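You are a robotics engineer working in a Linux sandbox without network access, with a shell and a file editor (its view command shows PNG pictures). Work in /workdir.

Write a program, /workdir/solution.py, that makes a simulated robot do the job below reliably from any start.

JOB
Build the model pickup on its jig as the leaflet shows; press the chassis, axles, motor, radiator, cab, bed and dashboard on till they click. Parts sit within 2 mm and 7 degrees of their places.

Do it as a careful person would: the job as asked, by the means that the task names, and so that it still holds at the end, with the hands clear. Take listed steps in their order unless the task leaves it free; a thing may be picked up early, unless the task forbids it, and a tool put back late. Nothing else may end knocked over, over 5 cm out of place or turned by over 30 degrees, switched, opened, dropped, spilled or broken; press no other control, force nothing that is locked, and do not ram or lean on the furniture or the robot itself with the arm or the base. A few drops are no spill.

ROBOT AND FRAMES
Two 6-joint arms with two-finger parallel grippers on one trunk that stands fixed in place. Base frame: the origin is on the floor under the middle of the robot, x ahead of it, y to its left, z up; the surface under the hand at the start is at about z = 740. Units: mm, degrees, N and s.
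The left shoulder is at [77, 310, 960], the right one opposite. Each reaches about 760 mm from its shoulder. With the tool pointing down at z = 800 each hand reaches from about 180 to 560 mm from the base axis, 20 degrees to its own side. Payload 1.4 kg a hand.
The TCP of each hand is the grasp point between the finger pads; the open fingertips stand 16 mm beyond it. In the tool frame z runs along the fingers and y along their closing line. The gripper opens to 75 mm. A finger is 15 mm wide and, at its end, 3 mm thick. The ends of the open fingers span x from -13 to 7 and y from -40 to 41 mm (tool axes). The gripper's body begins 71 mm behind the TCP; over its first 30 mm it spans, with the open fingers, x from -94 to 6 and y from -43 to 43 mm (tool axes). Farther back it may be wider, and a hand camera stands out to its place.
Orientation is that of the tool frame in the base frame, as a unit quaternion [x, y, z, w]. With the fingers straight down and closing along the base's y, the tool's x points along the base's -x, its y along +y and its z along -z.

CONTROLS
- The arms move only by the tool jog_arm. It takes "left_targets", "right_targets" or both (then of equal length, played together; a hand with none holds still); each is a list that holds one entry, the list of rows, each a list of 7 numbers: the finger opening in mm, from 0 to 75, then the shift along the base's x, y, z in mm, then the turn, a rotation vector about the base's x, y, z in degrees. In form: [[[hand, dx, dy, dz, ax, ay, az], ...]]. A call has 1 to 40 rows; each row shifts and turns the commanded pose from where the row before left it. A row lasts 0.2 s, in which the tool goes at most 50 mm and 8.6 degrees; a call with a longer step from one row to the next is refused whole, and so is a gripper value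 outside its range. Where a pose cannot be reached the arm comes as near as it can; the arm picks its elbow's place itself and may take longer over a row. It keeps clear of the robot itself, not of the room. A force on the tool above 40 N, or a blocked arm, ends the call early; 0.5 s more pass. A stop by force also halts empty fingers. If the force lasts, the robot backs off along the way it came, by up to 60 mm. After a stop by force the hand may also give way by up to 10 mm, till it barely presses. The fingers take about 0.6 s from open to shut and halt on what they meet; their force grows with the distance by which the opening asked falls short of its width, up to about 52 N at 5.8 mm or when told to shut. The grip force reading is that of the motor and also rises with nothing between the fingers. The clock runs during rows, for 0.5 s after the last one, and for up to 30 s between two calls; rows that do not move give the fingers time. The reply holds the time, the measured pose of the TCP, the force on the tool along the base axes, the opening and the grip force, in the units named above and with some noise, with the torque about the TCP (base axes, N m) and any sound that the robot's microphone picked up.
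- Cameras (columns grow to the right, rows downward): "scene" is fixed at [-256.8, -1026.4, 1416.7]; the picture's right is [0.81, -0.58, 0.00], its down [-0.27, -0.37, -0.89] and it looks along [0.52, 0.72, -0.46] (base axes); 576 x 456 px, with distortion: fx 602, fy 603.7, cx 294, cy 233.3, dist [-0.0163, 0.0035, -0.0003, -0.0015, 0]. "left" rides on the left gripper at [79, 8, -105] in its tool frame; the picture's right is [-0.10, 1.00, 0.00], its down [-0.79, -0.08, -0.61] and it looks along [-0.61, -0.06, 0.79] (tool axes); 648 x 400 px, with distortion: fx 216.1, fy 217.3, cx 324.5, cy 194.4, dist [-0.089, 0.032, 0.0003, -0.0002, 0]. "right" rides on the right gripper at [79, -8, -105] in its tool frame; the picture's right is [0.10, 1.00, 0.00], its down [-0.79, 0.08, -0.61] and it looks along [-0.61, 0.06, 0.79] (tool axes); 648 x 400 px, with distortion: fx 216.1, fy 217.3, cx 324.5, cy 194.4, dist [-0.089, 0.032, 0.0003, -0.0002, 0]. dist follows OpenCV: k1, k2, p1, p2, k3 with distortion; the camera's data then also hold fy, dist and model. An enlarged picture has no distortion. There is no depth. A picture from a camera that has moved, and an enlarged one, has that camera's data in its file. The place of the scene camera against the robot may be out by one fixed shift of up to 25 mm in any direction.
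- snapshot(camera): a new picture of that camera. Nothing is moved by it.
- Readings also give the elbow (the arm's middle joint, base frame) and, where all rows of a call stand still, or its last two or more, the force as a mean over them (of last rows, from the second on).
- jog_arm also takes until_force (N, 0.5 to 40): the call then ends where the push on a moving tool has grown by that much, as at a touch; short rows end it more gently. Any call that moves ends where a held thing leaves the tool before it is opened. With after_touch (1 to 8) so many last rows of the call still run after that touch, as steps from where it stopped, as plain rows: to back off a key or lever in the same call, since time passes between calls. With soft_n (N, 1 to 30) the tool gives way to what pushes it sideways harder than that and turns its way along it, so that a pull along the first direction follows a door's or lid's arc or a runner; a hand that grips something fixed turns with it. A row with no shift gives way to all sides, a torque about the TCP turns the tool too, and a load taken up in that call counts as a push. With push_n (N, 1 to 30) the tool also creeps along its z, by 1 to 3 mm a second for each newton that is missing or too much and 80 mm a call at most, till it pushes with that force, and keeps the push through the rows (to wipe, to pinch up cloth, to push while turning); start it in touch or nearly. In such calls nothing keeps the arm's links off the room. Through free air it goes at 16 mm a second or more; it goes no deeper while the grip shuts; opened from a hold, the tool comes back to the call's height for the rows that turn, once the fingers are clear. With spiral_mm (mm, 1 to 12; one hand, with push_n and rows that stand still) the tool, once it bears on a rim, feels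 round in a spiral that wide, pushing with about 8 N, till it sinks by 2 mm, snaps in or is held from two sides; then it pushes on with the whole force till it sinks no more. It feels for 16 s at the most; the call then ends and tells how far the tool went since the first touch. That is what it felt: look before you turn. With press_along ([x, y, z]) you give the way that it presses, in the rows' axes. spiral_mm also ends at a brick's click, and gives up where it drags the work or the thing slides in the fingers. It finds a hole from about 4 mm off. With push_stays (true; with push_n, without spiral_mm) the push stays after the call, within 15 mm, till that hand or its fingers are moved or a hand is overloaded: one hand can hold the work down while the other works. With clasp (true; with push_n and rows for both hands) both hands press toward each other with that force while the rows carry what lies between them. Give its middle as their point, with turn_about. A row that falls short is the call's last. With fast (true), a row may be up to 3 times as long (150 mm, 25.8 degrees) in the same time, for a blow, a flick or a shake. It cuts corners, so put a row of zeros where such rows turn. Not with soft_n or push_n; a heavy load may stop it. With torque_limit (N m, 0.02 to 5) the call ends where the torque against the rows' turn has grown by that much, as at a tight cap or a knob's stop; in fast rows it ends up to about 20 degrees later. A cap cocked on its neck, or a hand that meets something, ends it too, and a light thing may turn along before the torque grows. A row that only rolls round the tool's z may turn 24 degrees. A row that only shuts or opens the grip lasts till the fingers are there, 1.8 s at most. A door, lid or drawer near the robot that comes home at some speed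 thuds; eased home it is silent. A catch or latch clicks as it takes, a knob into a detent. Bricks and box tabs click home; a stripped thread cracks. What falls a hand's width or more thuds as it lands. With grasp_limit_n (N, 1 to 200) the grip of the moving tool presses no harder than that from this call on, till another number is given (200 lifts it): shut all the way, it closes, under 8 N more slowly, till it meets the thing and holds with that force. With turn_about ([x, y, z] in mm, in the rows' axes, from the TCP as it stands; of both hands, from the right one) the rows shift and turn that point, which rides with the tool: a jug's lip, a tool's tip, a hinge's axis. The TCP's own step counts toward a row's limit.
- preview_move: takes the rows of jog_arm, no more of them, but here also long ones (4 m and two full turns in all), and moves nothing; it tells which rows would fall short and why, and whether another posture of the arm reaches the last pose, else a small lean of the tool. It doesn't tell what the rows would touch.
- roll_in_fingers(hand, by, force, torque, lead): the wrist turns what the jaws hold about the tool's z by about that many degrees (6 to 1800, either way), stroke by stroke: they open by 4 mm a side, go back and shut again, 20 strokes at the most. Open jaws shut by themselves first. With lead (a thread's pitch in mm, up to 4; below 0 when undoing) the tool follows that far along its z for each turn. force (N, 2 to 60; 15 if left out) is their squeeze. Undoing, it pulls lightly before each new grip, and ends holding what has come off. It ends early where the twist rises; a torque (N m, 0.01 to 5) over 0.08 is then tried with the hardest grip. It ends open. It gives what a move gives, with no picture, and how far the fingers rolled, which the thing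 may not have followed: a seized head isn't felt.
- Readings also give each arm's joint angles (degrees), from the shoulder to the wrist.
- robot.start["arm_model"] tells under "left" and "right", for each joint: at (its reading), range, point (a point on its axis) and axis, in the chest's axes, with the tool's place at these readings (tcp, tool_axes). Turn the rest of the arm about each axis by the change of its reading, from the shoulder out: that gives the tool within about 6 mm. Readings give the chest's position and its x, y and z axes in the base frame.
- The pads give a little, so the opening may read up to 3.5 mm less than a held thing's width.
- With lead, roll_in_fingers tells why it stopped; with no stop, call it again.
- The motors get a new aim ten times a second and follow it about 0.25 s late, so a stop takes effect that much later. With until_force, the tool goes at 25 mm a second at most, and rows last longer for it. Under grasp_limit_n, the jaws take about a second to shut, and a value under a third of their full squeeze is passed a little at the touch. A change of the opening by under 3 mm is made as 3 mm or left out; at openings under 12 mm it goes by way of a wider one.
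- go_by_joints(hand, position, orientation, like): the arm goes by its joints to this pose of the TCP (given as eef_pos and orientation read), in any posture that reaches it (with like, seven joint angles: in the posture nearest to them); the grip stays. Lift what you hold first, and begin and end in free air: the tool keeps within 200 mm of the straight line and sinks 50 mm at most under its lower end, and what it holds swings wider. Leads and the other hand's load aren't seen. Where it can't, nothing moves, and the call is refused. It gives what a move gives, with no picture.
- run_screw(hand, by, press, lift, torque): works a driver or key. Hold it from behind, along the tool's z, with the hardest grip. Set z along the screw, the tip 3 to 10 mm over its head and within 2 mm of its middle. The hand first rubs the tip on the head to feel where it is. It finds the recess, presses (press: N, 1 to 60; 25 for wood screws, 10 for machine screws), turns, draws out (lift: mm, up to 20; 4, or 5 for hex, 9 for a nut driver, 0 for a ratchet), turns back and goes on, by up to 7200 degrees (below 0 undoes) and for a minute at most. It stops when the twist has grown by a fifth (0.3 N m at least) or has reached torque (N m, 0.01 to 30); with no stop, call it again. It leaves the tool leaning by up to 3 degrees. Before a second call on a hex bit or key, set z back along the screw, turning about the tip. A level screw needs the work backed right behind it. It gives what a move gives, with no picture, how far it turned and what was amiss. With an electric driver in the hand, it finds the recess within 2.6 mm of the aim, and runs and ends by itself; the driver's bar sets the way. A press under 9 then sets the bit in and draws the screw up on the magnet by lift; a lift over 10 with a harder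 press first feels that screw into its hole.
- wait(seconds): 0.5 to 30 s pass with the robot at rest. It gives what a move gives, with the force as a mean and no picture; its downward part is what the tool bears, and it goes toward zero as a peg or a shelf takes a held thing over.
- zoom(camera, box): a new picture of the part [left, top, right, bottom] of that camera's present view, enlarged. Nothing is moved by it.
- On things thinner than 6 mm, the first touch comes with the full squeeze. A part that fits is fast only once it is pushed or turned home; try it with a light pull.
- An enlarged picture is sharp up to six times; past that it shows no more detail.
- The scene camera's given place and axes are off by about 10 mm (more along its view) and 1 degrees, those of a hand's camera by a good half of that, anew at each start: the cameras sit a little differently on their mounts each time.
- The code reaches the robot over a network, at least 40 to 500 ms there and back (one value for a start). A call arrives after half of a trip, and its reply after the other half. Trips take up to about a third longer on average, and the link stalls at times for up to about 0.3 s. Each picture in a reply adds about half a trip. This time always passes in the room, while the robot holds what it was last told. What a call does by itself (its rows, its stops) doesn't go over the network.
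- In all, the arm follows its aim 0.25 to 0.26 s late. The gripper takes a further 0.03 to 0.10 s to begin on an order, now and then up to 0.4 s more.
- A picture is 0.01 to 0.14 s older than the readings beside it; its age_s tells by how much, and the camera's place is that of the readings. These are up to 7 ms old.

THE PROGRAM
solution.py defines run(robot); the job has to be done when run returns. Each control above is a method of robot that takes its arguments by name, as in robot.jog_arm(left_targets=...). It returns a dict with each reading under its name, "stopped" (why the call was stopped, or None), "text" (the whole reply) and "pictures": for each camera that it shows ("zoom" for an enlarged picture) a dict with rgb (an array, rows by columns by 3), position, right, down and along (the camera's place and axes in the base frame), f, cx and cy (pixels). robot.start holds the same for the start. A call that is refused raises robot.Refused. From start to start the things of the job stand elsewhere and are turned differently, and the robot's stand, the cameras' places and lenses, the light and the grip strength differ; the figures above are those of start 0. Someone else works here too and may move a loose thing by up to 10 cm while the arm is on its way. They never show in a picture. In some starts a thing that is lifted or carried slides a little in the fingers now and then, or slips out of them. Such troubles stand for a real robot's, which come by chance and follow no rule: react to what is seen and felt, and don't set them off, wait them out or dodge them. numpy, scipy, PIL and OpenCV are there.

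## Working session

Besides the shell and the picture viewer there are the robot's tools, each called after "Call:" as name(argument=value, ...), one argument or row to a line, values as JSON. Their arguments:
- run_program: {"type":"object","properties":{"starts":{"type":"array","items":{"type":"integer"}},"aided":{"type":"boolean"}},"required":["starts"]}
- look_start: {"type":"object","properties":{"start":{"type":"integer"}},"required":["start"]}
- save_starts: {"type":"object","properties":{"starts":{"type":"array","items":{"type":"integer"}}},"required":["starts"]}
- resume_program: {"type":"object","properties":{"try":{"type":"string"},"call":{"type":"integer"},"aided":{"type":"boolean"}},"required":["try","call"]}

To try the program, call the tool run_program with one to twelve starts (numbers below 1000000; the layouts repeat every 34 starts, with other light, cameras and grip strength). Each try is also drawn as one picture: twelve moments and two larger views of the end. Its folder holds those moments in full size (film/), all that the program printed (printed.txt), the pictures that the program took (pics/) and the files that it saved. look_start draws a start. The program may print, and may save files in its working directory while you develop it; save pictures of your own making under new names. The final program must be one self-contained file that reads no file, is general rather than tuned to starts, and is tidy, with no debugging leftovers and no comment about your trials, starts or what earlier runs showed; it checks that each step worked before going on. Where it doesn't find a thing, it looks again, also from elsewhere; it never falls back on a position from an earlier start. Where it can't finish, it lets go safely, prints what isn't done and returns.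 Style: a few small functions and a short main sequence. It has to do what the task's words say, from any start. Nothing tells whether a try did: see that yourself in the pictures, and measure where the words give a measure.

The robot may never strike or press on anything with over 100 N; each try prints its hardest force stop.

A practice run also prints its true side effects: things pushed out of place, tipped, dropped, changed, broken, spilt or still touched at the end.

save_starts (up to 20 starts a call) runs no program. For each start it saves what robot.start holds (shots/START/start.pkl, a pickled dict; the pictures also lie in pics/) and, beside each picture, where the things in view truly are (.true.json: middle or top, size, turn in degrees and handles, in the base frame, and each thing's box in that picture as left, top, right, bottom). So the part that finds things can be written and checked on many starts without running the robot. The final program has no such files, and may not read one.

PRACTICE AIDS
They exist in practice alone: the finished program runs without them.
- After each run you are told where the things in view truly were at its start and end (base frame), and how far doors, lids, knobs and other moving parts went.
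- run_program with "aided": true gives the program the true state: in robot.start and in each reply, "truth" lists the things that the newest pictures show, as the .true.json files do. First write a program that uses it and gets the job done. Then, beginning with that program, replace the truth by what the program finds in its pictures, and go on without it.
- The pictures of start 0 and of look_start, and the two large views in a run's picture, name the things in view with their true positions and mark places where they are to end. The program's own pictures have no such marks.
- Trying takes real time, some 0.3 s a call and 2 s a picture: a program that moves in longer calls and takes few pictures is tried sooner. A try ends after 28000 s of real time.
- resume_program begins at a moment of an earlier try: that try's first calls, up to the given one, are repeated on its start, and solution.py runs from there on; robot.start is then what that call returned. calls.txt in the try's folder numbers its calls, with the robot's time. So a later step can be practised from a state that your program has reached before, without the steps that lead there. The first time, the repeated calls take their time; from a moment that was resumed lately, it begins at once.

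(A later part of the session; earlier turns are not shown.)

Call:
run_program(
  starts=[35,36,41,42,44,51],
)

```text
start 35: the program crashed; ended at 486 s after 349 calls; force stops 0; side effects: none; picture: runs/042_start35/film.png
truly, at the start (base frame, mm): chrome truck bumper middle [592.0, 331.0, 752.0], turned -147.0 degrees; whitewall wheel middle [434.0, 261.0, 773.0], turned -90.0 degrees; whitewall wheel middle [480.0, 261.0, 773.0], turned -90.0 degrees; chrome truck bumper middle [346.0, 230.0, 754.0], turned -90.0 degrees; whitewall wheel middle [526.0, 261.0, 773.0], turned -90.0 degrees; whitewall wheel middle [572.0, 261.0, 773.0], turned -90.0 degrees; tan bucket seat middle [292.0, -126.0, 763.0], turned 74.0 degrees; tan bucket seat middle [350.0, -254.0, 763.0], turned 164.0 degrees; chrome windshield middle [483.0, -232.0, 761.0], turned 49.0 degrees; chrome roll bar middle [399.0, -324.0, 769.0], turned 73.0 degrees; white fuel tank middle [388.0, -391.0, 760.0], turned 14.0 degrees; black chassis middle [373.0, -40.0, 754.0], turned -90.0 degrees; gray axle middle [423.0, 156.0, 751.0], turned 71.0 degrees; gray axle middle [541.0, 203.0, 751.0], turned -81.0 degrees; yellow truck motor middle [297.0, 29.0, 765.0], turned 37.0 degrees; chrome radiator shell middle [299.0, 109.0, 753.0], turned 107.0 degrees
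truly, at the end (base frame, mm): chrome truck bumper middle [592.0, 331.0, 752.0], turned -147.0 degrees; whitewall wheel middle [434.0, 261.0, 773.0], turned -90.0 degrees; whitewall wheel middle [480.0, 261.0, 773.0], turned -90.0 degrees; chrome truck bumper middle [346.0, 230.0, 754.0], turned -90.0 degrees; whitewall wheel middle [526.0, 261.0, 773.0], turned -90.0 degrees; whitewall wheel middle [572.0, 261.0, 773.0], turned -90.0 degrees; tan bucket seat middle [292.0, -126.0, 763.0], turned 74.0 degrees; tan bucket seat middle [350.0, -254.0, 763.0], turned 164.0 degrees; chrome windshield middle [483.0, -232.0, 761.0], turned 49.0 degrees; chrome roll bar middle [399.0, -324.0, 769.0], turned 73.0 degrees; white fuel tank middle [388.0, -391.0, 760.0], turned 14.0 degrees; black chassis middle [441.0, -27.0, 760.0], turned -90.0 degrees; gray axle middle [423.0, 156.0, 751.0], turned 71.0 degrees; gray axle middle [541.0, 203.0, 751.0], turned -81.0 degrees; yellow truck motor middle [297.0, 29.0, 765.0], turned 37.0 degrees; chrome radiator shell middle [299.0, 109.0, 753.0], turned 107.0 degrees
obot())
  File "solution.py", line 2357, in new
    def new(*a,**k): return f(old,*a,**k)
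                            ~^^^^^^^^^^^^
  File "solution.py", line 2437, in _
    if not ARG.get('state'): old(robot)
                             ~~~^^^^^^^
  File "solution.py", line 2307, in run
    undone = ", ".join(slot.kind.name for slot in build(bench))
                                                  ~~~~~^^^^^^^
  File "solution.py", line 2299, in build
    if not fill(bench, slot):
           ~~~~^^^^^^^^^^^^^
  File "solution.py", line 2357, in new
    def new(*a,**k): return f(old,*a,**k)
                            ~^^^^^^^^^^^^
  File "solution.py", line 2431, in _
    return old(b,slot)
  File "solution.py", line 2288, in fill
    return any(attempt(advance, bench, slot) for _ in range(16))
  File "solution.py", line 2288, in <genexpr>
    return any(attempt(advance, bench, slot) for _ in range(16))
               ~~~~~~~^^^^^^^^^^^^^^^^^^^^^^
  File "solution.py", line 2281, in attempt
    return step(bench, subject)
  File "solution.py", line 2357, in new
    def new(*a,**k): return f(old,*a,**k)
                            ~^^^^^^^^^^^^
  File "solution.py", line 2421, in _
    try: return old(b,slot)
                ~~~^^^^^^^^
  File "solution.py", line 2264, in advance
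    move = plan(bench, part, slot)
  File "solution.py", line 2357, in new
    def new(*a,**k): return f(old,*a,**k)
                            ~^^^^^^^^^^^^
  File "solution.py", line 2392, in _
    t=time.time();m=old(bench,part,*a)
                    ~~~^^^^^^^^^^^^^^^
  File "solution.py", line 1857, in plan
    cost, route = checked_route(grip_costs, start, goal, *on_the_mat(bench, part, points))
                  ~~~~~~~~~~~~~^^^^^^^^^^^^^^^^^^^^^^^^^^^^^^^^^^^^^^^^^^^^^^^^^^^^^^^^^^^
  File "solution.py", line 1805, in checked_route
    cost, route = cheapest_route(grip_costs, *stages)
                  ~~~~~~~~~~~~~~^^^^^^^^^^^^^^^^^^^^^
  File "solution.py", line 1788, in cheapest_route
    values.append(np.minimum(arrival, (leave.costs + stations[-1][:, None, None]).min(0) + grip_costs))
                                      ~~~~~~~~~~~~~~~~~~~~~~~~~~~~~~~~~~~~~~~~~~~~~~~^^^
    return umr_minimum(a, axis, None, out, keepdims, initial, where)
ValueError: zero-size array to reduction operation minimum which has no identity

start 36: the program ran to its end; ended at 4432 s after 4001 calls; force stops 0; side effects: none; picture: runs/042_start36/film.png
truly, at the start (base frame, mm): chrome truck bumper middle [531.0, 391.0, 751.0], turned -41.0 degrees; whitewall wheel middle [484.0, 311.0, 773.0], turned -90.0 degrees; whitewall wheel middle [530.0, 311.0, 773.0], turned -90.0 degrees; chrome truck bumper middle [429.0, 187.0, 754.0], turned -74.0 degrees; whitewall wheel middle [576.0, 311.0, 773.0], turned -90.0 degrees; whitewall wheel middle [622.0, 311.0, 773.0], turned -90.0 degrees; tan bucket seat middle [375.0, -108.0, 763.0], turned -178.0 degrees; tan bucket seat middle [695.0, -246.0, 763.0], turned 78.0 degrees; chrome windshield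 middle [423.0, -240.0, 761.0], turned -90.0 degrees; chrome roll bar middle [321.0, -156.0, 763.0], turned 5.0 degrees; white fuel tank middle [653.0, -333.0, 760.0], turned 140.0 degrees; black chassis middle [454.0, 6.0, 754.0], turned -90.0 degrees; gray axle middle [407.0, 68.0, 751.0], turned -178.0 degrees; gray axle middle [702.0, 262.0, 751.0], turned -94.0 degrees; yellow truck motor middle [332.0, 51.0, 764.0], turned -175.0 degrees; chrome radiator shell middle [553.0, 132.0, 753.0], turned -79.0 degrees
truly, at the end (base frame, mm): chrome truck bumper middle [531.0, 391.0, 751.0], turned -41.0 degrees; whitewall wheel middle [511.0, -78.0, 793.0], turned -90.0 degrees; whitewall wheel middle [511.0, 108.0, 793.0], turned -90.0 degrees; chrome truck bumper middle [429.0, 187.0, 754.0], turned -74.0 degrees; whitewall wheel middle [596.0, 108.0, 793.0], turned -90.0 degrees; tan bucket seat middle [540.0, -19.0, 815.0], turned -91.0 degrees; tan bucket seat middle [569.0, -17.0, 821.0], turned -90.0 degrees; chrome windshield middle [423.0, -240.0, 761.0], turned -90.0 degrees; chrome roll bar middle [321.0, -156.0, 763.0], turned 5.0 degrees; white fuel tank middle [653.0, -333.0, 760.0], turned 140.0 degrees; black chassis middle [553.0, 10.0, 786.0], turned -90.0 degrees; gray axle middle [553.0, 108.0, 793.0], turned -90.0 degrees; gray axle middle [553.0, -78.0, 793.0], turned -90.0 degrees; yellow truck motor middle [553.0, 57.0, 807.0], turned -90.0 degrees; chrome radiator shell middle [553.0, 91.0, 809.0], turned -91.0 degrees; red truck cab middle [553.0, -3.0, 805.0], turned -90.0 degrees
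seat: it is not in its place
seat: no seat is to be seen
seat: no seat is to be seen
seat: no seat is to be seen
seat: no seat is to be seen
seat: no seat is to be seen

start 41: the program ran to its end; ended at 1895 s after 1320 calls; force stops 0; side effects: none; picture: runs/042_start41/film.png
truly, at the start (base frame, mm): chrome truck bumper middle [325.0, 237.0, 751.0], turned 12.0 degrees; whitewall wheel middle [484.0, 261.0, 773.0], turned -90.0 degrees; whitewall wheel middle [530.0, 261.0, 773.0], turned -90.0 degrees; chrome truck bumper middle [350.0, 35.0, 754.0], turned 164.0 degrees; whitewall wheel middle [576.0, 261.0, 773.0], turned -90.0 degrees; whitewall wheel middle [622.0, 261.0, 773.0], turned -90.0 degrees; tan bucket seat middle [494.0, 1.0, 763.0], turned 91.0 degrees; tan bucket seat middle [589.0, -226.0, 763.0], turned -50.0 degrees; chrome windshield middle [309.0, -181.0, 743.0], turned -11.0 degrees; chrome roll bar middle [465.0, -343.0, 769.0], turned 151.0 degrees; white fuel tank middle [341.0, -362.0, 760.0], turned -34.0 degrees; black chassis middle [423.0, -40.0, 754.0], turned -90.0 degrees; gray axle middle [556.0, 121.0, 751.0], turned 85.0 degrees; gray axle middle [593.0, 199.0, 751.0], turned 105.0 degrees; yellow truck motor middle [478.0, 197.0, 765.0], turned 89.0 degrees; chrome radiator shell middle [434.0, 128.0, 753.0], turned -92.0 degrees
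truly, at the end (base frame, mm): chrome truck bumper middle [325.0, 237.0, 751.0], turned 12.0 degrees; whitewall wheel middle [508.0, 68.0, 793.0], turned -88.0 degrees; whitewall wheel middle [514.0, -118.0, 793.0], turned -88.0 degrees; chrome truck bumper middle [350.0, 35.0, 754.0], turned 164.0 degrees; whitewall wheel middle [593.0, 71.0, 793.0], turned -88.0 degrees; whitewall wheel middle [598.0, -115.0, 793.0], turned -88.0 degrees; tan bucket seat middle [567.0, -57.0, 815.0], turned -88.0 degrees; tan bucket seat middle [541.0, -58.0, 815.0], turned -88.0 degrees; chrome windshield middle [309.0, -181.0, 743.0], turned -11.0 degrees; chrome roll bar middle [465.0, -343.0, 769.0], turned 151.0 degrees; white fuel tank middle [341.0, -362.0, 760.0], turned -34.0 degrees; black chassis middle [553.0, -29.0, 786.0], turned -88.0 degrees; gray axle middle [550.0, 69.0, 793.0], turned 92.0 degrees; gray axle middle [556.0, -117.0, 793.0], turned 92.0 degrees; yellow truck motor middle [552.0, 18.0, 807.0], turned -88.0 degrees; chrome radiator shell middle [551.0, 52.0, 809.0], turned -88.0 degrees
wheel: the jig has moved
radiator: it has shifted in the fingers
radiator: it has shifted in the fingers
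windshield: the fingers find no way to take it
windshield: the fingers find no way to take it
windshield: the fingers find no way to take it

start 42: the program ran to its end; ended at 1159 s after 855 calls; force stops 0; side effects: none; picture: runs/042_start42/film.png
truly, at the start (base frame, mm): chrome truck bumper middle [349.0, 362.0, 754.0], turned -130.0 degrees; whitewall wheel middle [434.0, 311.0, 773.0], turned -90.0 degrees; whitewall wheel middle [480.0, 311.0, 773.0], turned -90.0 degrees; chrome truck bumper middle [436.0, 112.0, 754.0], turned 12.0 degrees; whitewall wheel middle [526.0, 311.0, 773.0], turned -90.0 degrees; whitewall wheel middle [572.0, 311.0, 773.0], turned -90.0 degrees; tan bucket seat middle [260.0, -51.0, 752.0], turned -161.0 degrees; tan bucket seat middle [586.0, -34.0, 763.0], turned 53.0 degrees; chrome windshield middle [307.0, -238.0, 761.0], turned 57.0 degrees; chrome roll bar middle [630.0, -293.0, 769.0], turned 148.0 degrees; white fuel tank middle [513.0, -330.0, 760.0], turned -137.0 degrees; black chassis middle [373.0, 10.0, 754.0], turned -90.0 degrees; gray axle middle [582.0, 108.0, 751.0], turned 176.0 degrees; gray axle middle [516.0, 208.0, 751.0], turned 59.0 degrees; yellow truck motor middle [397.0, 213.0, 765.0], turned -157.0 degrees; chrome radiator shell middle [317.0, 181.0, 753.0], turned 119.0 degrees
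truly, at the end (base frame, mm): chrome truck bumper middle [349.0, 362.0, 754.0], turned -130.0 degrees; whitewall wheel middle [461.0, -78.0, 793.0], turned -90.0 degrees; whitewall wheel middle [461.0, 108.0, 793.0], turned -90.0 degrees; chrome truck bumper middle [316.0, 280.0, 754.0], turned 30.0 degrees; whitewall wheel middle [546.0, 108.0, 793.0], turned -90.0 degrees; whitewall wheel middle [546.0, -77.0, 793.0], turned -90.0 degrees; tan bucket seat middle [260.0, -51.0, 752.0], turned -161.0 degrees; tan bucket seat middle [586.0, -34.0, 763.0], turned 53.0 degrees; chrome windshield middle [307.0, -238.0, 761.0], turned 57.0 degrees; chrome roll bar middle [630.0, -293.0, 769.0], turned 148.0 degrees; white fuel tank middle [513.0, -330.0, 760.0], turned -137.0 degrees; black chassis middle [503.0, 10.0, 786.0], turned -90.0 degrees; gray axle middle [503.0, 108.0, 793.0], turned -90.0 degrees; gray axle middle [503.0, -78.0, 793.0], turned 90.0 degrees; yellow truck motor middle [503.0, 57.0, 807.0], turned -90.0 degrees; chrome radiator shell middle [358.0, 114.0, 752.0], turned 107.0 degrees
radiator: the fingers find no way to take it
radiator: the fingers find no way to take it
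radiator: the fingers find no way to take it
radiator: the fingers find no way to take it
radiator: the fingers find no way to take it
radiator: the fingers find no way to take it

start 44: the program ran to its end; ended at 1934 s after 1461 calls; force stops 0; side effects: none; picture: runs/042_start44/film.png
truly, at the start (base frame, mm): chrome truck bumper middle [374.0, 292.0, 752.0], turned 21.0 degrees; whitewall wheel middle [384.0, 211.0, 773.0], turned -90.0 degrees; whitewall wheel middle [430.0, 211.0, 773.0], turned -90.0 degrees; chrome truck bumper middle [272.0, 168.0, 754.0], turned -145.0 degrees; whitewall wheel middle [476.0, 211.0, 773.0], turned -90.0 degrees; whitewall wheel middle [522.0, 211.0, 773.0], turned -90.0 degrees; tan bucket seat middle [377.0, -57.0, 763.0], turned -83.0 degrees; tan bucket seat middle [374.0, -205.0, 763.0], turned -155.0 degrees; chrome windshield middle [277.0, -349.0, 761.0], turned 172.0 degrees; chrome roll bar middle [243.0, -379.0, 769.0], turned 169.0 degrees; white fuel tank middle [353.0, -418.0, 760.0], turned 40.0 degrees; black chassis middle [282.0, -40.0, 754.0], turned -90.0 degrees; gray axle middle [363.0, 140.0, 751.0], turned -74.0 degrees; gray axle middle [502.0, 94.0, 751.0], turned -141.0 degrees; yellow truck motor middle [394.0, 54.0, 765.0], turned 60.0 degrees; chrome radiator shell middle [542.0, -131.0, 753.0], turned -15.0 degrees
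truly, at the end (base frame, mm): chrome truck bumper middle [453.0, -209.0, 796.0], turned 90.0 degrees; whitewall wheel middle [411.0, -178.0, 793.0], turned -90.0 degrees; whitewall wheel middle [411.0, 8.0, 793.0], turned -90.0 degrees; chrome truck bumper middle [453.0, 29.0, 796.0], turned -90.0 degrees; whitewall wheel middle [495.0, 8.0, 793.0], turned -89.0 degrees; whitewall wheel middle [495.0, -178.0, 793.0], turned -90.0 degrees; tan bucket seat middle [440.0, -119.0, 815.0], turned -90.0 degrees; tan bucket seat middle [467.0, -119.0, 815.0], turned -90.0 degrees; chrome windshield middle [453.0, -79.0, 842.0], turned -90.0 degrees; chrome roll bar middle [453.0, -151.0, 828.0], turned 90.0 degrees; white fuel tank middle [453.0, -180.0, 818.0], turned 90.0 degrees; black chassis middle [453.0, -90.0, 786.0], turned -90.0 degrees; gray axle middle [453.0, -178.0, 793.0], turned -90.0 degrees; gray axle middle [453.0, 8.0, 793.0], turned -89.0 degrees; yellow truck motor middle [453.0, -43.0, 807.0], turned -90.0 degrees; chrome radiator shell middle [453.0, -9.0, 809.0], turned -90.0 degrees
The pickup is built.

start 51: the program ran to its end; ended at 3635 s after 3180 calls; force stops 0; side effects: none; picture: runs/042_start51/film.png
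truly, at the start (base frame, mm): chrome truck bumper middle [313.0, 318.0, 754.0], turned 99.0 degrees; whitewall wheel middle [334.0, 261.0, 773.0], turned -90.0 degrees; whitewall wheel middle [380.0, 261.0, 773.0], turned -90.0 degrees; chrome truck bumper middle [335.0, 142.0, 754.0], turned 4.0 degrees; whitewall wheel middle [426.0, 261.0, 773.0], turned -90.0 degrees; whitewall wheel middle [472.0, 261.0, 773.0], turned -90.0 degrees; tan bucket seat middle [343.0, -200.0, 763.0], turned 54.0 degrees; tan bucket seat middle [330.0, -291.0, 763.0], turned 133.0 degrees; chrome windshield middle [487.0, -306.0, 761.0], turned -73.0 degrees; chrome roll bar middle [420.0, -311.0, 769.0], turned 62.0 degrees; white fuel tank middle [202.0, -316.0, 760.0], turned -163.0 degrees; black chassis middle [273.0, -40.0, 754.0], turned -90.0 degrees; gray axle middle [486.0, -12.0, 751.0], turned 164.0 degrees; gray axle middle [443.0, 187.0, 751.0], turned -90.0 degrees; yellow truck motor middle [445.0, 128.0, 765.0], turned -122.0 degrees; chrome radiator shell middle [375.0, 106.0, 753.0], turned -147.0 degrees
truly, at the end (base frame, mm): chrome truck bumper middle [313.0, 318.0, 754.0], turned 99.0 degrees; whitewall wheel middle [361.0, -127.0, 793.0], turned -90.0 degrees; whitewall wheel middle [361.0, 59.0, 793.0], turned -90.0 degrees; chrome truck bumper middle [335.0, 142.0, 754.0], turned 4.0 degrees; whitewall wheel middle [447.0, 59.0, 793.0], turned -90.0 degrees; whitewall wheel middle [446.0, -127.0, 793.0], turned -90.0 degrees; tan bucket seat middle [405.0, -33.0, 812.0], turned -90.0 degrees; tan bucket seat middle [390.0, -68.0, 815.0], turned -90.0 degrees; chrome windshield middle [487.0, -306.0, 761.0], turned -73.0 degrees; chrome roll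 bar middle [420.0, -311.0, 769.0], turned 62.0 degrees; white fuel tank middle [202.0, -316.0, 760.0], turned -163.0 degrees; black chassis middle [404.0, -39.0, 786.0], turned -90.0 degrees; gray axle middle [404.0, 59.0, 793.0], turned 90.0 degrees; gray axle middle [404.0, -127.0, 793.0], turned -90.0 degrees; yellow truck motor middle [404.0, 8.0, 807.0], turned -90.0 degrees; chrome radiator shell middle [404.0, 42.0, 809.0], turned -90.0 degrees
seat: it is not in its place
seat: it does not go onto its pegs
seat: it has slid in the fingers
seat: no seat is to be seen
seat: no seat is to be seen
seat: no seat is to be seen
```

```bash
cd /workdir; echo == 35; cut -c1-260 runs/042_start35/log.txt | head -50; grep -h END runs/042*/log.txt
```

```text
== 35
  bearings 10 views; leaflet (array([331.3,  -0.6,  -1.2]), array([0. , 0.2, 0.4]), np.float64(0.84))
  stock 1 take_stock 146s missing [] clutter 10473 jig q75 (215,0); rack q60 (216,300); chassis q71 (85,0); axle q84 (135,196); axle q72 (253,243); wheel q70 (284,301); wheel q77 (192,301); wheel q68 (238,301); wheel q72 (146,301); motor q65 (9,69); radiator q
  inspect 1 jig True q0.72 [215.6   0.2  18.8] up1.00 [ 0.3  0.   0.1 -0.1 -0.3 -0. ] 4 views 19s 
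jig [215.6   0.2   0. ] [ 0.  0. 90.]
STEP 0 chassis call 156 clock 224 real 193
  inspect 2 chassis True q0.78 [85.6  0.6  7.6] up1.00 [ 0.6  0.4 -0.5  0.1 -0.1 -0. ] 2 views 6s 
  plan chassis right w43.6 o[8, 14] 90/10>90/10 last m53,16 2.0s
    fit 3 pick q0.65 [-0.5  0.2  0.  -0.   0.   0. ] 
    creep pick 1 [-0.2 -0.6  1. ] True
    fit 4 see_load q0.62 [-0.7  0.2  0.   0.1  0.1 -0.1] 
    picked 176 gap 43.0 held [-0.7  0.7  0.8 -0.  -0.   0.1]
  !! 177 jog_arm new stopped in row 6 (right hand): the held thing left the tool; the commanded pose is now the measured one
  MISHAP 177 the chassis slipped out of the fingers ['carry', 'mount', 'travel', 'through', 'play']
  inspect 5 chassis False q0.78 [187.5   7.2  74.2] up1.00 [0. 0. 0. 0. 0. 0.] 2 views 11s 
  stock 7 look_around 41s missing ['chassis'] clutter 10473 
  stock 8 take_stock 87s missing [] clutter 9050 chassis q53 (152,13); axle q79 (135,195); axle q63 (253,243); wheel q76 (192,301); wheel q68 (284,301); wheel q74 (146,301); wheel q74 (238,301); motor q65 (9,69); radiator q67 (11,149) up-0.03; cab q69 (188,-26
  inspect 8 chassis True q0.54 [152.6  14.3   9.2] up1.00 [ 0.2  0.7 -0.3  0.5 -0.2  0.3] 2 views 12s 
END call 1461 clock 1934 real 1252 cpu 160 MB 828
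```

```bash
cd /workdir; for s in 36 41 42 51; do echo == $s; grep -E "MISHAP|!!|STEP|aside|NONE|False|GIVE|stock" runs/042_start$s/log.txt | cut -c1-170 | grep -v "^STEP [0-6] " | head -34; done
```

```text
== 36
  stock 1 take_stock 128s missing [] clutter 7046 jig q77 (215,0); rack q60 (216,299); chassis q75 (116,-3); axle q75 (364,251); axle q81 (69,58); wheel q74 (192,301); wh
  aside radiator left w35.6 -80/11>-60/11 [ 20.3 151.7]
STEP 7 motor call 601 clock 738 real 490
STEP 8 radiator call 658 clock 811 real 531
STEP 9 cab call 751 clock 938 real 607
STEP 10 seat call 801 clock 1014 real 654
STEP 11 seat call 857 clock 1086 real 694
    creep enter 1 [-2.1 -2.8 -7.1] False
    creep enter 1 [1.5 0.9 6.8] False
    creep enter 1 [2.  0.7 9.7] False
    creep enter 1 [1.7 0.1 9.7] False
  MISHAP 1004 it is not in its place ['height_in']
  inspect 102 seat False q0.71 [231.3 -27.5  74.3] up1.00 [0. 0. 0. 0. 0. 0.] 2 views 5s 
  stock 104 look_around 33s missing ['seat'] clutter 7046 
  stock 105 take_stock 62s missing ['seat'] clutter 8118 dashboard q76 (50,-44); windshield q73 (85,-249); bed q48 (107,-340); tank q76 (314,-342); roll bar q71 (-16,-165
  stock 106 take_stock 85s missing ['seat', 'bumper'] clutter 7114 dashboard q74 (49,-44); windshield q69 (84,-249); bed q51 (107,-339); tank q69 (314,-342); roll bar q69
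  stock 107 take_stock 81s missing ['seat', 'bumper'] clutter 7848 dashboard q76 (50,-43); windshield q73 (85,-249); bed q48 (106,-338); tank q76 (314,-342); roll bar q73
  stock 108 take_stock 82s missing ['seat'] clutter 8277 dashboard q76 (49,-43); windshield q73 (85,-249); bed q47 (106,-337); tank q76 (314,-342); roll bar q72 (-16,-165
  MISHAP 1478 no seat is to be seen ['locate']
  stock 109 take_stock 85s missing ['seat'] clutter 8052 dashboard q74 (49,-44); windshield q75 (85,-249); bed q50 (107,-339); tank q69 (314,-342); roll bar q68 (-16,-166
  stock 110 take_stock 80s missing ['seat'] clutter 6757 dashboard q76 (50,-44); windshield q73 (85,-249); bed q47 (106,-338); tank q77 (314,-342); roll bar q72 (-16,-165
  stock 111 take_stock 73s missing ['seat'] clutter 7816 dashboard q75 (50,-44); windshield q73 (85,-249); bed q47 (107,-340); tank q76 (314,-342); roll bar q72 (-16,-165
  stock 112 take_stock 81s missing ['seat'] clutter 8239 dashboard q76 (50,-44); windshield q73 (85,-249); bed q47 (106,-337); tank q77 (314,-342); roll bar q71 (-16,-165
  stock 113 take_stock 71s missing ['seat'] clutter 7646 dashboard q76 (50,-43); windshield q73 (85,-249); bed q47 (104,-339); tank q77 (314,-342); roll bar q72 (-16,-165
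  MISHAP 1974 no seat is to be seen ['locate']
  stock 114 take_stock 83s missing ['seat'] clutter 6329 dashboard q73 (49,-44); windshield q73 (85,-249); bed q51 (107,-339); tank q69 (314,-342); roll bar q69 (-16,-166
  stock 115 take_stock 76s missing ['seat'] clutter 6467 dashboard q75 (49,-44); windshield q75 (85,-249); bed q49 (107,-340); tank q69 (314,-342); roll bar q70 (-16,-166
  stock 116 take_stock 79s missing ['seat', 'bumper'] clutter 6341 dashboard q71 (49,-44); windshield q73 (85,-249); bed q47 (106,-338); tank q67 (314,-342); roll bar q69
  stock 117 take_stock 81s missing ['seat'] clutter 7967 dashboard q76 (50,-43); windshield q73 (85,-249); bed q46 (106,-338); tank q76 (314,-342); roll bar q72 (-16,-165
  stock 118 take_stock 60s missing ['seat'] clutter 6821 dashboard q76 (50,-43); windshield q73 (85,-249); bed q47 (106,-338); tank q77 (314,-342); roll bar q71 (-16,-165
  MISHAP 2485 no seat is to be seen ['locate']
  stock 119 take_stock 62s missing ['seat'] clutter 8160 dashboard q76 (50,-44); windshield q72 (85,-249); bed q48 (107,-340); tank q77 (314,-342); roll bar q71 (-16,-165
  stock 120 take_stock 63s missing ['seat'] clutter 7534 dashboard q76 (50,-43); windshield q72 (85,-249); bed q48 (106,-337); tank q76 (314,-342); roll bar q72 (-16,-165
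  stock 121 take_stock 63s missing ['seat'] clutter 9030 dashboard q76 (50,-44); windshield q73 (85,-249); bed q47 (106,-338); tank q77 (314,-342); roll bar q71 (-16,-165
== 41
  stock 1 take_stock 132s missing [] clutter 4607 jig q77 (215,0); rack q63 (216,300); chassis q73 (85,0); axle q79 (218,160); axle q72 (255,238); wheel q67 (192,301); wh
  !! 291 jog_arm new heard: snap | stopped in row 7 (left hand): the arm was blocked; the commanded pose is now the measured one
  MISHAP 329 the jig has moved ['carry', 'mount', 'see_truck']
STEP 7 motor call 611 clock 872 real 554
STEP 8 radiator call 702 clock 1002 real 625
  MISHAP 737 it has shifted in the fingers ['carry', 'pick', 'see_load']
  MISHAP 771 it has shifted in the fingers ['carry', 'pick', 'see_load']
    creep enter 1 [ 2.7 -1.4  6.8] False
STEP 9 cab call 864 clock 1229 real 751
STEP 10 seat call 937 clock 1343 real 821
  inspect 91 seat False q0.72 [156.1  41.3  17.6] up1.00 [0. 0. 0. 0. 0. 0.] 2 views 13s 
  stock 93 look_around 34s missing [] clutter 4607 seat q80 (96,60) up-0.65
STEP 11 seat call 1114 clock 1584 real 959
STEP 12 dashboard call 1208 clock 1716 real 1047
    creep enter 6 [1.9 0.8 6.1] False
STEP 13 windshield call 1281 clock 1827 real 1130
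  plan windshield NONE 7.0s
  MISHAP 1288 the fingers find no way to take it ['make_room']
  plan windshield NONE 6.7s
  MISHAP 1298 the fingers find no way to take it ['make_room']
  plan windshield NONE 6.2s
  MISHAP 1309 the fingers find no way to take it ['make_room']
  plan windshield NONE 5.7s
  MISHAP 1320 the fingers find no way to take it ['make_room']
GIVE UP
== 42
  stock 1 take_stock 156s missing [] clutter 9747 jig q78 (215,0); rack q62 (215,299); chassis q75 (85,0); axle q75 (294,98); axle q80 (228,197); wheel q72 (238,301); whe
  aside cab right w60.0 -31/0>0/0 [  35.2 -330. ]
  aside bumper left w11.6 -78/10>-60/10 [ 30.3 270.2]
STEP 7 motor call 632 clock 841 real 559
    creep enter 1 [-3.   1.7 -8.5] False
STEP 8 radiator call 682 clock 908 real 598
  plan radiator NONE 2.9s
  plan radiator NONE 2.8s
  plan radiator NONE 2.8s
  MISHAP 759 the fingers find no way to take it ['make_room']
  plan radiator NONE 2.8s
  plan radiator NONE 4.2s
  plan radiator NONE 4.7s
  MISHAP 775 the fingers find no way to take it ['make_room']
  plan radiator NONE 2.8s
  plan radiator NONE 3.3s
  plan radiator NONE 3.0s
  MISHAP 791 the fingers find no way to take it ['make_room']
  plan radiator NONE 2.8s
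  plan radiator NONE 2.5s
  plan radiator NONE 2.8s
  MISHAP 807 the fingers find no way to take it ['make_room']
  plan radiator NONE 2.5s
  plan radiator NONE 2.7s
  plan radiator NONE 2.5s
  MISHAP 823 the fingers find no way to take it ['make_room']
  plan radiator NONE 2.7s
  plan radiator NONE 2.9s
  plan radiator NONE 2.9s
  MISHAP 839 the fingers find no way to take it ['make_room']
  plan radiator NONE 2.5s
  plan radiator NONE 2.6s
  plan radiator NONE 2.6s
  MISHAP 855 the fingers find no way to take it ['make_room']
== 51
  stock 1 take_stock 147s missing [] clutter 6724 jig q75 (215,0); rack q64 (206,299); chassis q74 (85,0); axle q76 (298,27); axle q75 (255,226); wheel q73 (284,300); whe
  aside radiator left w35.6 32/0>-60/1 [ 54.7 193.3]
  aside cab right w60.0 82/0>-90/0 [ 195.  -324.8]
    creep enter 1 [ 1.4 -0.9  7.3] False
STEP 7 motor call 552 clock 716 real 502
STEP 8 radiator call 602 clock 780 real 539
STEP 9 cab call 811 clock 1076 real 720
STEP 10 seat call 844 clock 1121 real 750
  MISHAP 910 it is not in its place ['height_in']
  inspect 96 seat False q0.70 [198.5 -28.1  72.3] up1.00 [0. 0. 0. 0. 0. 0.] 2 views 7s 
  stock 98 look_around 30s missing ['seat'] clutter 6724 
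    creep enter 1 [-1.  -3.6  9.9] False
    creep enter 1 [-1.9 -3.9 10.4] False
    creep enter 1 [-0.3 -4.1 10.6] False
    creep enter 1 [-0.1 -4.4 10.9] False
    creep enter 1 [-0.8 -2.7 10.8] False
    creep enter 1 [ 0.5 -5.1 11. ] False
    creep enter 1 [-1.1 -3.1 11.4] False
    creep enter 1 [-1.  -3.3 10.9] False
  MISHAP 1141 it does not go onto its pegs ['carry', 'mount']
    creep enter 1 [ 8.1  6.1 13.7] False
    creep enter 1 [ 8.6  7.7 27.8] False
  MISHAP 1262 it has slid in the fingers ['carry', 'mount']
STEP 11 seat call 1309 clock 1674 real 1165
  stock 143 take_stock 76s missing ['seat'] clutter 8132 dashboard q64 (10,-39); windshield q63 (299,-266); bed q48 (101,-378); tank q68 (14,-275); roll bar q69 (232,-270
  stock 144 take_stock 74s missing ['seat'] clutter 9236 dashboard q63 (10,-39); windshield q66 (298,-265); bed q48 (101,-378); tank q67 (14,-275); roll bar q68 (232,-271
  stock 145 take_stock 72s missing ['seat'] clutter 9119 dashboard q71 (20,-38); windshield q66 (299,-265); bed q48 (101,-379); tank q67 (14,-275); roll bar q68 (232,-271
  stock 146 take_stock 75s missing ['seat'] clutter 6811 dashboard q70 (20,-38); windshield q65 (298,-265); bed q49 (103,-377); tank q63 (13,-275); roll bar q66 (232,-270
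  stock 147 take_stock 72s missing ['seat'] clutter 9608 dashboard q71 (20,-38); windshield q65 (298,-265); bed q48 (101,-378); tank q67 (14,-275); roll bar q68 (232,-270
  MISHAP 1772 no seat is to be seen ['locate']
  stock 148 take_stock 75s missing ['seat'] clutter 9843 dashboard q71 (20,-38); windshield q64 (299,-265); bed q48 (105,-377); tank q62 (14,-275); roll bar q64 (231,-271
  stock 149 take_stock 71s missing ['seat'] clutter 10224 dashboard q72 (20,-38); windshield q63 (299,-265); bed q48 (102,-375); tank q61 (14,-275); roll bar q63 (231,-27
  stock 150 take_stock 70s missing ['seat'] clutter 9365 dashboard q62 (10,-39); windshield q65 (298,-265); bed q49 (101,-378); tank q68 (14,-275); roll bar q68 (232,-271
  stock 151 take_stock 71s missing ['seat'] clutter 9620 dashboard q71 (20,-38); windshield q65 (298,-265); bed q48 (101,-378); tank q67 (14,-275); roll bar q67 (232,-270
```

```bash
cd /workdir; cat mont.py | head -20; ls runs/042_start35/o | grep jpg | tail -12; python mont.py /tmp/a.png 2 0.8 runs/042_start35/o/008_inspect_chassis_*.jpg runs/042_start35/o/005_inspect_chassis_*.jpg
```

```text
import sys, cv2, numpy as np
def mont(files, cols, out, scale=1.0, label=True):
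    ims=[cv2.imread(f) if isinstance(f,str) else f for f in files]
    if scale!=1: ims=[cv2.resize(i,None,fx=scale,fy=scale,interpolation=cv2.INTER_AREA if scale<1 else cv2.INTER_CUBIC) for i in ims]
    h=max(i.shape[0] for i in ims); w=max(i.shape[1] for i in ims)
    rows=(len(ims)+cols-1)//cols
    o=np.zeros((rows*h,cols*w,3),np.uint8)
    for k,i in enumerate(ims):
        i=i.copy()
        if label and isinstance(files[k],str):
            t=files[k].split('/')[-1][:-4]
            cv2.putText(i,t,(3,12),0,0.45,(0,0,0),3); cv2.putText(i,t,(3,12),0,0.45,(0,255,255),1)
        o[k//cols*h:k//cols*h+i.shape[0],k%cols*w:k%cols*w+i.shape[1]]=i
    cv2.imwrite(out,o)
if __name__=='__main__':
    mont(sys.argv[4:],int(sys.argv[2]),sys.argv[1],float(sys.argv[3]))
001_inspect_jig_0.jpg
001_inspect_jig_1.jpg
001_inspect_jig_2.jpg
001_inspect_jig_3.jpg
002_inspect_chassis_0.jpg
002_inspect_chassis_1.jpg
003_pick_chassis_0.jpg
004_see_load_chassis_0.jpg
005_inspect_chassis_0.jpg
005_inspect_chassis_1.jpg
008_inspect_chassis_0.jpg
008_inspect_chassis_1.jpg
```

View /tmp/a.png

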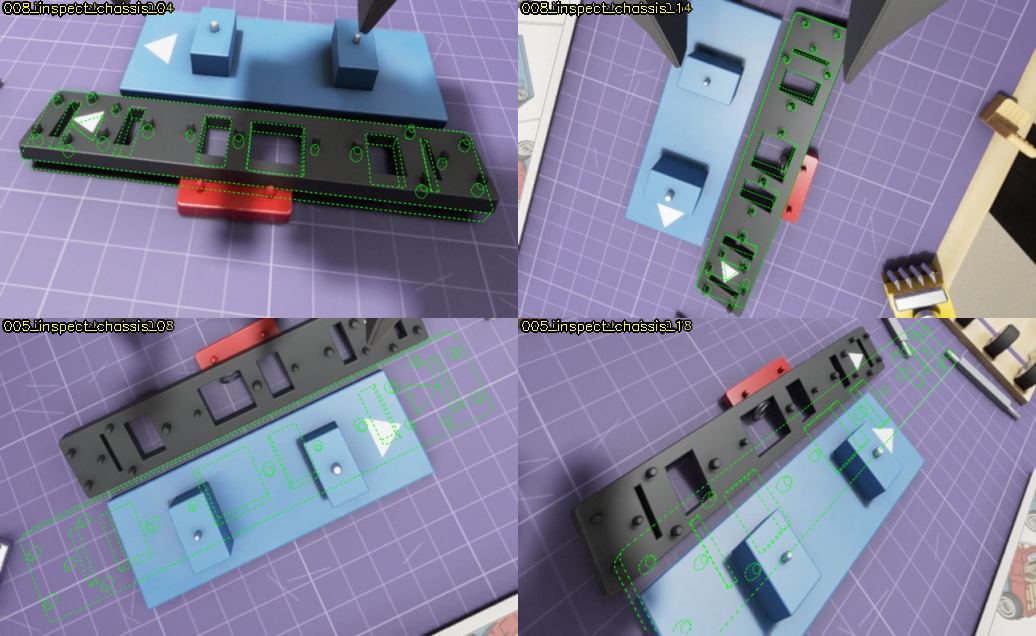

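```bash
cd /workdir; sed -n '/STEP 10/,/MISHAP 1004/p' runs/042_start36/log.txt | grep -v "^      [0-9]" | cut -c1-230 | head -70
```

```text
STEP 10 seat call 801 clock 1014 real 654
  inspect 73 seat True q0.72 [  37.3 -117.6   17.3] up1.00 [ 0.1 -0.1 -0.1 -0.6 -0.  -0.2] 2 views 7s 
  plan seat left w6.8 o[14, 14] -91/35>-4/35 last m66,15 1.2s
    fit 74 pick q0.62 [ 0.4 -0.1 -0.1  0.3  0.6  0.7] 
    creep pick 3 [ 0.   0.3 -0.1] True
    fit 75 see_load q0.59 [ 0.7  0.1 -0.1  0.2  0.3  0.6] 
    fit 76 see_load q0.69 [ 0.7 -1.2 -0.   3.7 -0.1  0.7] 
    picked 835 gap 4.9 held [-3.   0.5  1.3 -0.5  3.7 -0.1]
    fit 77 see_load q0.72 [-0.1  0.1 -0.   0.1  0.1 -0.1] 
    fit 78 see_truck q0.72 [ 0.3 -0.   0.  -0.  -0.  -0.2] at slot [0.2 0. ] 
    creep enter 2 [ 0.3 -0.   1.1] True
    creep enter 5 [-0.2  0.1  1.2] True
    push enter 852 F0:5.1/1(-0.1,0.7) F7:-0.4/6(-2.4,0.1) F12:-0.9/13(-3.2,-0.3)
    fit 79 see_truck q0.69 [ 0.3  0.   0.  -0.  -0.  -0. ] at slot [0.3 0. ] 
    fit 80 height_in q0.74 [-0.   0.3 -0.9 -0.3  0.   0.9] 
STEP 11 seat call 857 clock 1086 real 694
  inspect 81 seat True q0.69 [ 357.3 -255.5   17.3] up1.00 [-0.2  0.7  0.1  0.3  1.   1.2] 2 views 5s 
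  plan seat right w6.8 o[14, 14] -6/45>-57/30 regrip [  72.2 -151.6] m25,24 9.4s
    fit 82 pick q0.67 [ 0.1 -0.1 -0.1  0.3  0.2 -0.9] 
    creep pick 4 [ 0.5 -0.5  0.1] True
    fit 83 see_load q0.73 [ 0.1 -0.8  0.7 -0.7 -0.1 -0.1] 
    picked 876 gap 5.1 held [ 0.2 -0.6 -1.2  0.5 -0.3 -0.4]
    fit 84 see_load q0.74 [ 0.7 -1.  -0.4  1.6  1.1 -0.1] 
    creep set_down 1 [ 0.7 -1.  -0.3] True
  inspect 85 seat True q0.71 [  72.4 -153.    17.4] up1.00 [-2.   3.5 -0.2  0.3 -0.9  0.9] 2 views 5s 
  plan seat right w6.8 o[14, 14] 119/25>-3/25 last m16,18 0.1s
    fit 86 pick q0.62 [-0.3 -0.1 -0.1 -0.3  0.1 -0. ] 
    creep pick 3 [0.9 0.2 1. ] True
    fit 87 see_load q0.64 [-0.4  0.8  0.6 -0.3  0.   0.7] 
    fit 88 see_load q0.72 [-0.9  1.8  0.2 -3.7 -1.1  0.9] 
    picked 901 gap 4.9 held [-3.5 -0.5  2.2 -1.   4.  -0.2]
    fit 89 see_load q0.68 [-0.3  0.  -0.  -0.1 -1.   0. ] 
    fit 90 see_truck q0.77 [-0.2  0.1  0.  -0.  -0.  -0.1] at slot [-0.2  0. ] 
    creep enter 1 [-2.1 -2.8 -7.1] False
    creep enter 6 [1.3 1.  1. ] True
    push enter 919 F0:5.0/2(1.2,0.2) F7:4.1/8(-0.4,0.5) F7:4.1/9(-0.0,0.4) F7:3.7/10(-0.4,1.1)
    fit 91 see_load q0.70 [-0.2 -0.1 -0.1 -0.2 -0.4  0. ] 
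    fit 92 see_truck q0.75 [-0.2  0.   0.   0.  -0.  -0. ] at slot [-0.2  0. ] 
    creep enter 1 [1.5 0.9 6.8] False
    creep enter 1 [2.  0.7 9.7] False
    push enter 932 F0:16.3/9(3.1,1.0) F7:14.9/13(2.8,0.3)
    fit 93 see_load q0.69 [ 0.  -0.1 -0.2 -0.2 -0.9 -0. ] 
    fit 94 see_truck q0.78 [ 0.2  0.2  0.  -0.  -0.  -0. ] at slot [0.2 0.2] 
    creep enter 1 [-0.1 -0.2 -0.3] True
    creep enter 1 [1.7 0.1 9.7] False
    push enter 945 F0:16.4/6(2.1,-0.2) F7:15.2/12(1.6,0.2)
    fit 95 see_load q0.68 [ 0.1 -0.1 -0.  -0.2  0.   0. ] 
    fit 96 see_truck q0.76 [-0. -0.  0.  0. -0.  0.] at slot [ 0. -0.] 
    creep enter 2 [-0.8 -0.1 -0. ] True
    creep enter 6 [-1.3 -1.1 -1.1] True
    push enter 969 F0:5.7/2(-1.2,-1.2) F7:4.3/7(-2.4,-1.5) F7:4.8/8(-2.3,-1.2) F7:5.1/8(-2.0,-1.0)
    fit 97 see_load q0.68 [-0.4  0.1  0.4 -0.1  0.4  0. ] 
    fit 98 see_truck q0.75 [ 0.1  0.   0.   0.  -0.   0.1] at slot [0.1 0.1] 
    creep enter 4 [0.3 0.4 0.9] True
    creep enter 6 [ 0.  -0.5  0.1] True
    push enter 989 F0:5.3/0(0.2,-0.8) F7:-0.2/6(-1.9,0.3) F12:-1.5/12(-3.1,-0.2)
    fit 99 see_truck q0.74 [ 0.1  0.   0.   0.  -0.  -0. ] at slot [0.1 0. ] 
    fit 100 height_in q0.66 [-0.   0.9  7.1 -1.   0.3  0.7] 
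    fit 101 height_in q0.67 [ 2.4  0.9  5.6 -0.1 -0.4 -0.1] 
  MISHAP 1004 it is not in its place ['height_in']
```

```bash
cd /workdir; sed -n '/STEP 10/,/MISHAP 910/p' runs/042_start51/log.txt | cut -c1-230 | head -40
```

```text
STEP 10 seat call 844 clock 1121 real 750
  inspect 88 seat True q0.70 [ 155.6 -159.6   17.2] up1.00 [-0.4  0.7 -0.8  0.2  0.1 -1.1] 2 views 5s 
  plan seat right w6.8 o[14, 14] 145/8>0/8 last m3,24 0.9s
    fit 89 pick q0.58 [-0.1 -0.2  0.1  0.1 -0.1  0.1] 
    creep pick 2 [-0.5 -0.  -0.5] True
    fit 90 see_load q0.62 [-0.7 -0.4  0.4 -0.2  0.2  0.1] 
    picked 871 gap 5.2 held [ 0.5  0.7 -0.9 -0.3  0.2 -0.1]
    fit 91 see_load q0.68 [-0.4 -0.1  0.7  0.  -0.8 -0.1] 
    fit 92 see_truck q0.72 [ 0.2  0.1  0.  -0.  -0.  -0.1] at slot [0.2 0.1] 
    creep enter 6 [-0.6 -0.4 -1.3] True
      872 travel rows 22 dt 5.2 aim [26.4 44.3 70.3 70.1 80.2 25.3] lead [ 0.13  0.57 -0.2  -0.14 -0.41  0.33] off [ 0.4 -2.3  2.9] F [-7.4 -3.4 -0.9]
      876 enter rows 2 dt 1.7 aim [26.6 44.3 71.2 69.1 80.2 25.4] lead [ 0.31  0.32  0.66 -0.72 -0.19  0.46] off [ 2.1 -2.3  4.8] F [ 0.6 -0.7  0.4]
      877 creep rows 4 dt 1.4 aim [26.9 44.8 72.4 67.6 80.  25.8] lead [ 0.38  0.99 -0.49  0.05 -0.36  0.67] off [ 1.4 -3.8  4.4] F [ 0.9 -1.   1.1]
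      878 creep rows 6 dt 1.8 aim [27.  45.2 71.7 68.1 79.9 26. ] lead [ 0.32  0.06  1.   -0.85 -0.03  0.42] off [ 2.8 -1.5  4.5] F [-1.4 -0.2  1.1]
      879 creep rows 6 dt 1.8 aim [26.8 44.8 72.3 67.8 80.1 25.9] lead [ 0.19 -0.1   0.73 -0.5   0.02  0.18] off [ 2.  -0.5  2.2] F [ 0.4 -0.3 -0.4]
      880 creep rows 6 dt 1.8 aim [26.7 44.6 72.4 67.8 80.3 25.7] lead [ 0.13 -0.43  0.38 -0.37  0.06  0.32] off [ 0.1 -1.  -1.2] F [ 2.2 -0.3  1.2]
      881 creep rows 7 dt 2.0 aim [26.7 44.3 72.2 67.9 80.3 25.7] lead [ 0.17 -0.4   1.34 -1.05  0.18  0.31] off [2. 0. 3.] F [0.3 0.4 1.1]
      882 creep rows 6 dt 1.8 aim [26.7 44.2 72.7 67.6 80.4 25.7] lead [ 0.08 -0.43  0.83 -0.73  0.02  0.23] off [ 0.7 -0.4  0.7] F [1.9 1.2 0.1]
    creep enter 6 [0.9 0.1 0.2] True
      881 creep rows 7 dt 2.0 aim [26.7 44.3 72.2 67.9 80.3 25.7] lead [ 0.17 -0.4   1.34 -1.05  0.18  0.31] off [2. 0. 3.] F [0.3 0.4 1.1]
      882 creep rows 6 dt 1.8 aim [26.7 44.2 72.7 67.6 80.4 25.7] lead [ 0.08 -0.43  0.83 -0.73  0.02  0.23] off [ 0.7 -0.4  0.7] F [1.9 1.2 0.1]
      884 creep rows 4 dt 1.6 aim [26.7 45.1 74.3 64.9 80.2 25.6] lead [ 0.19  0.32  0.31 -0.41  0.07  0.27] off [ 1.1 -0.9  3.5] F [1.7 0.3 1.2]
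      885 creep rows 6 dt 1.8 aim [26.7 45.5 74.  65.1 80.3 25.7] lead [ 0.11  0.19  0.6  -0.62 -0.16  0.13] off [ 1.5 -0.7  3.6] F [-0.6  0.1  0.2]
      886 creep rows 6 dt 1.7 aim [26.7 45.6 74.  65.  80.1 25.6] lead [ 0.03  0.32  0.75 -0.66 -0.26  0.08] off [ 2.1 -0.1  5. ] F [ 0.5 -0.7  0.3]
      887 creep rows 6 dt 1.8 aim [26.6 45.7 74.2 65.  80.  25.5] lead [ 0.16  0.2   0.73 -0.8  -0.2   0.31] off [ 1.7 -1.2  4.3] F [-0.7  0.   0.6]
      888 creep rows 6 dt 1.8 aim [26.7 45.7 74.2 64.9 80.  25.6] lead [ 0.16  0.1   1.01 -0.92 -0.14  0.42] off [ 2.4 -0.8  4.7] F [-0.3  0.   0.2]
      889 creep rows 6 dt 1.8 aim [26.7 45.6 74.4 64.7 80.1 25.8] lead [ 0.23  0.07  1.07 -0.84 -0.13  0.48] off [ 3.1 -1.   4.6] F [7.1 3.6 1. ]
    push enter 893 F0:3.9/-0(0.6,0.2) F7:0.0/7(1.3,-0.8) F12:0.6/13(1.0,-1.1)
    fit 93 see_truck q0.71 [-0.  0.  0. -0. -0. -0.] at slot [-0.  0.] 
    fit 94 height_in q0.36 [ 0.   0.1  1.7  1.6 -0.1  0.1] 
    fit 95 height_in q0.25 [-3.5  0.3  3.5 -3.2 -1.8  0.4] 
  MISHAP 910 it is not in its place ['height_in']
```

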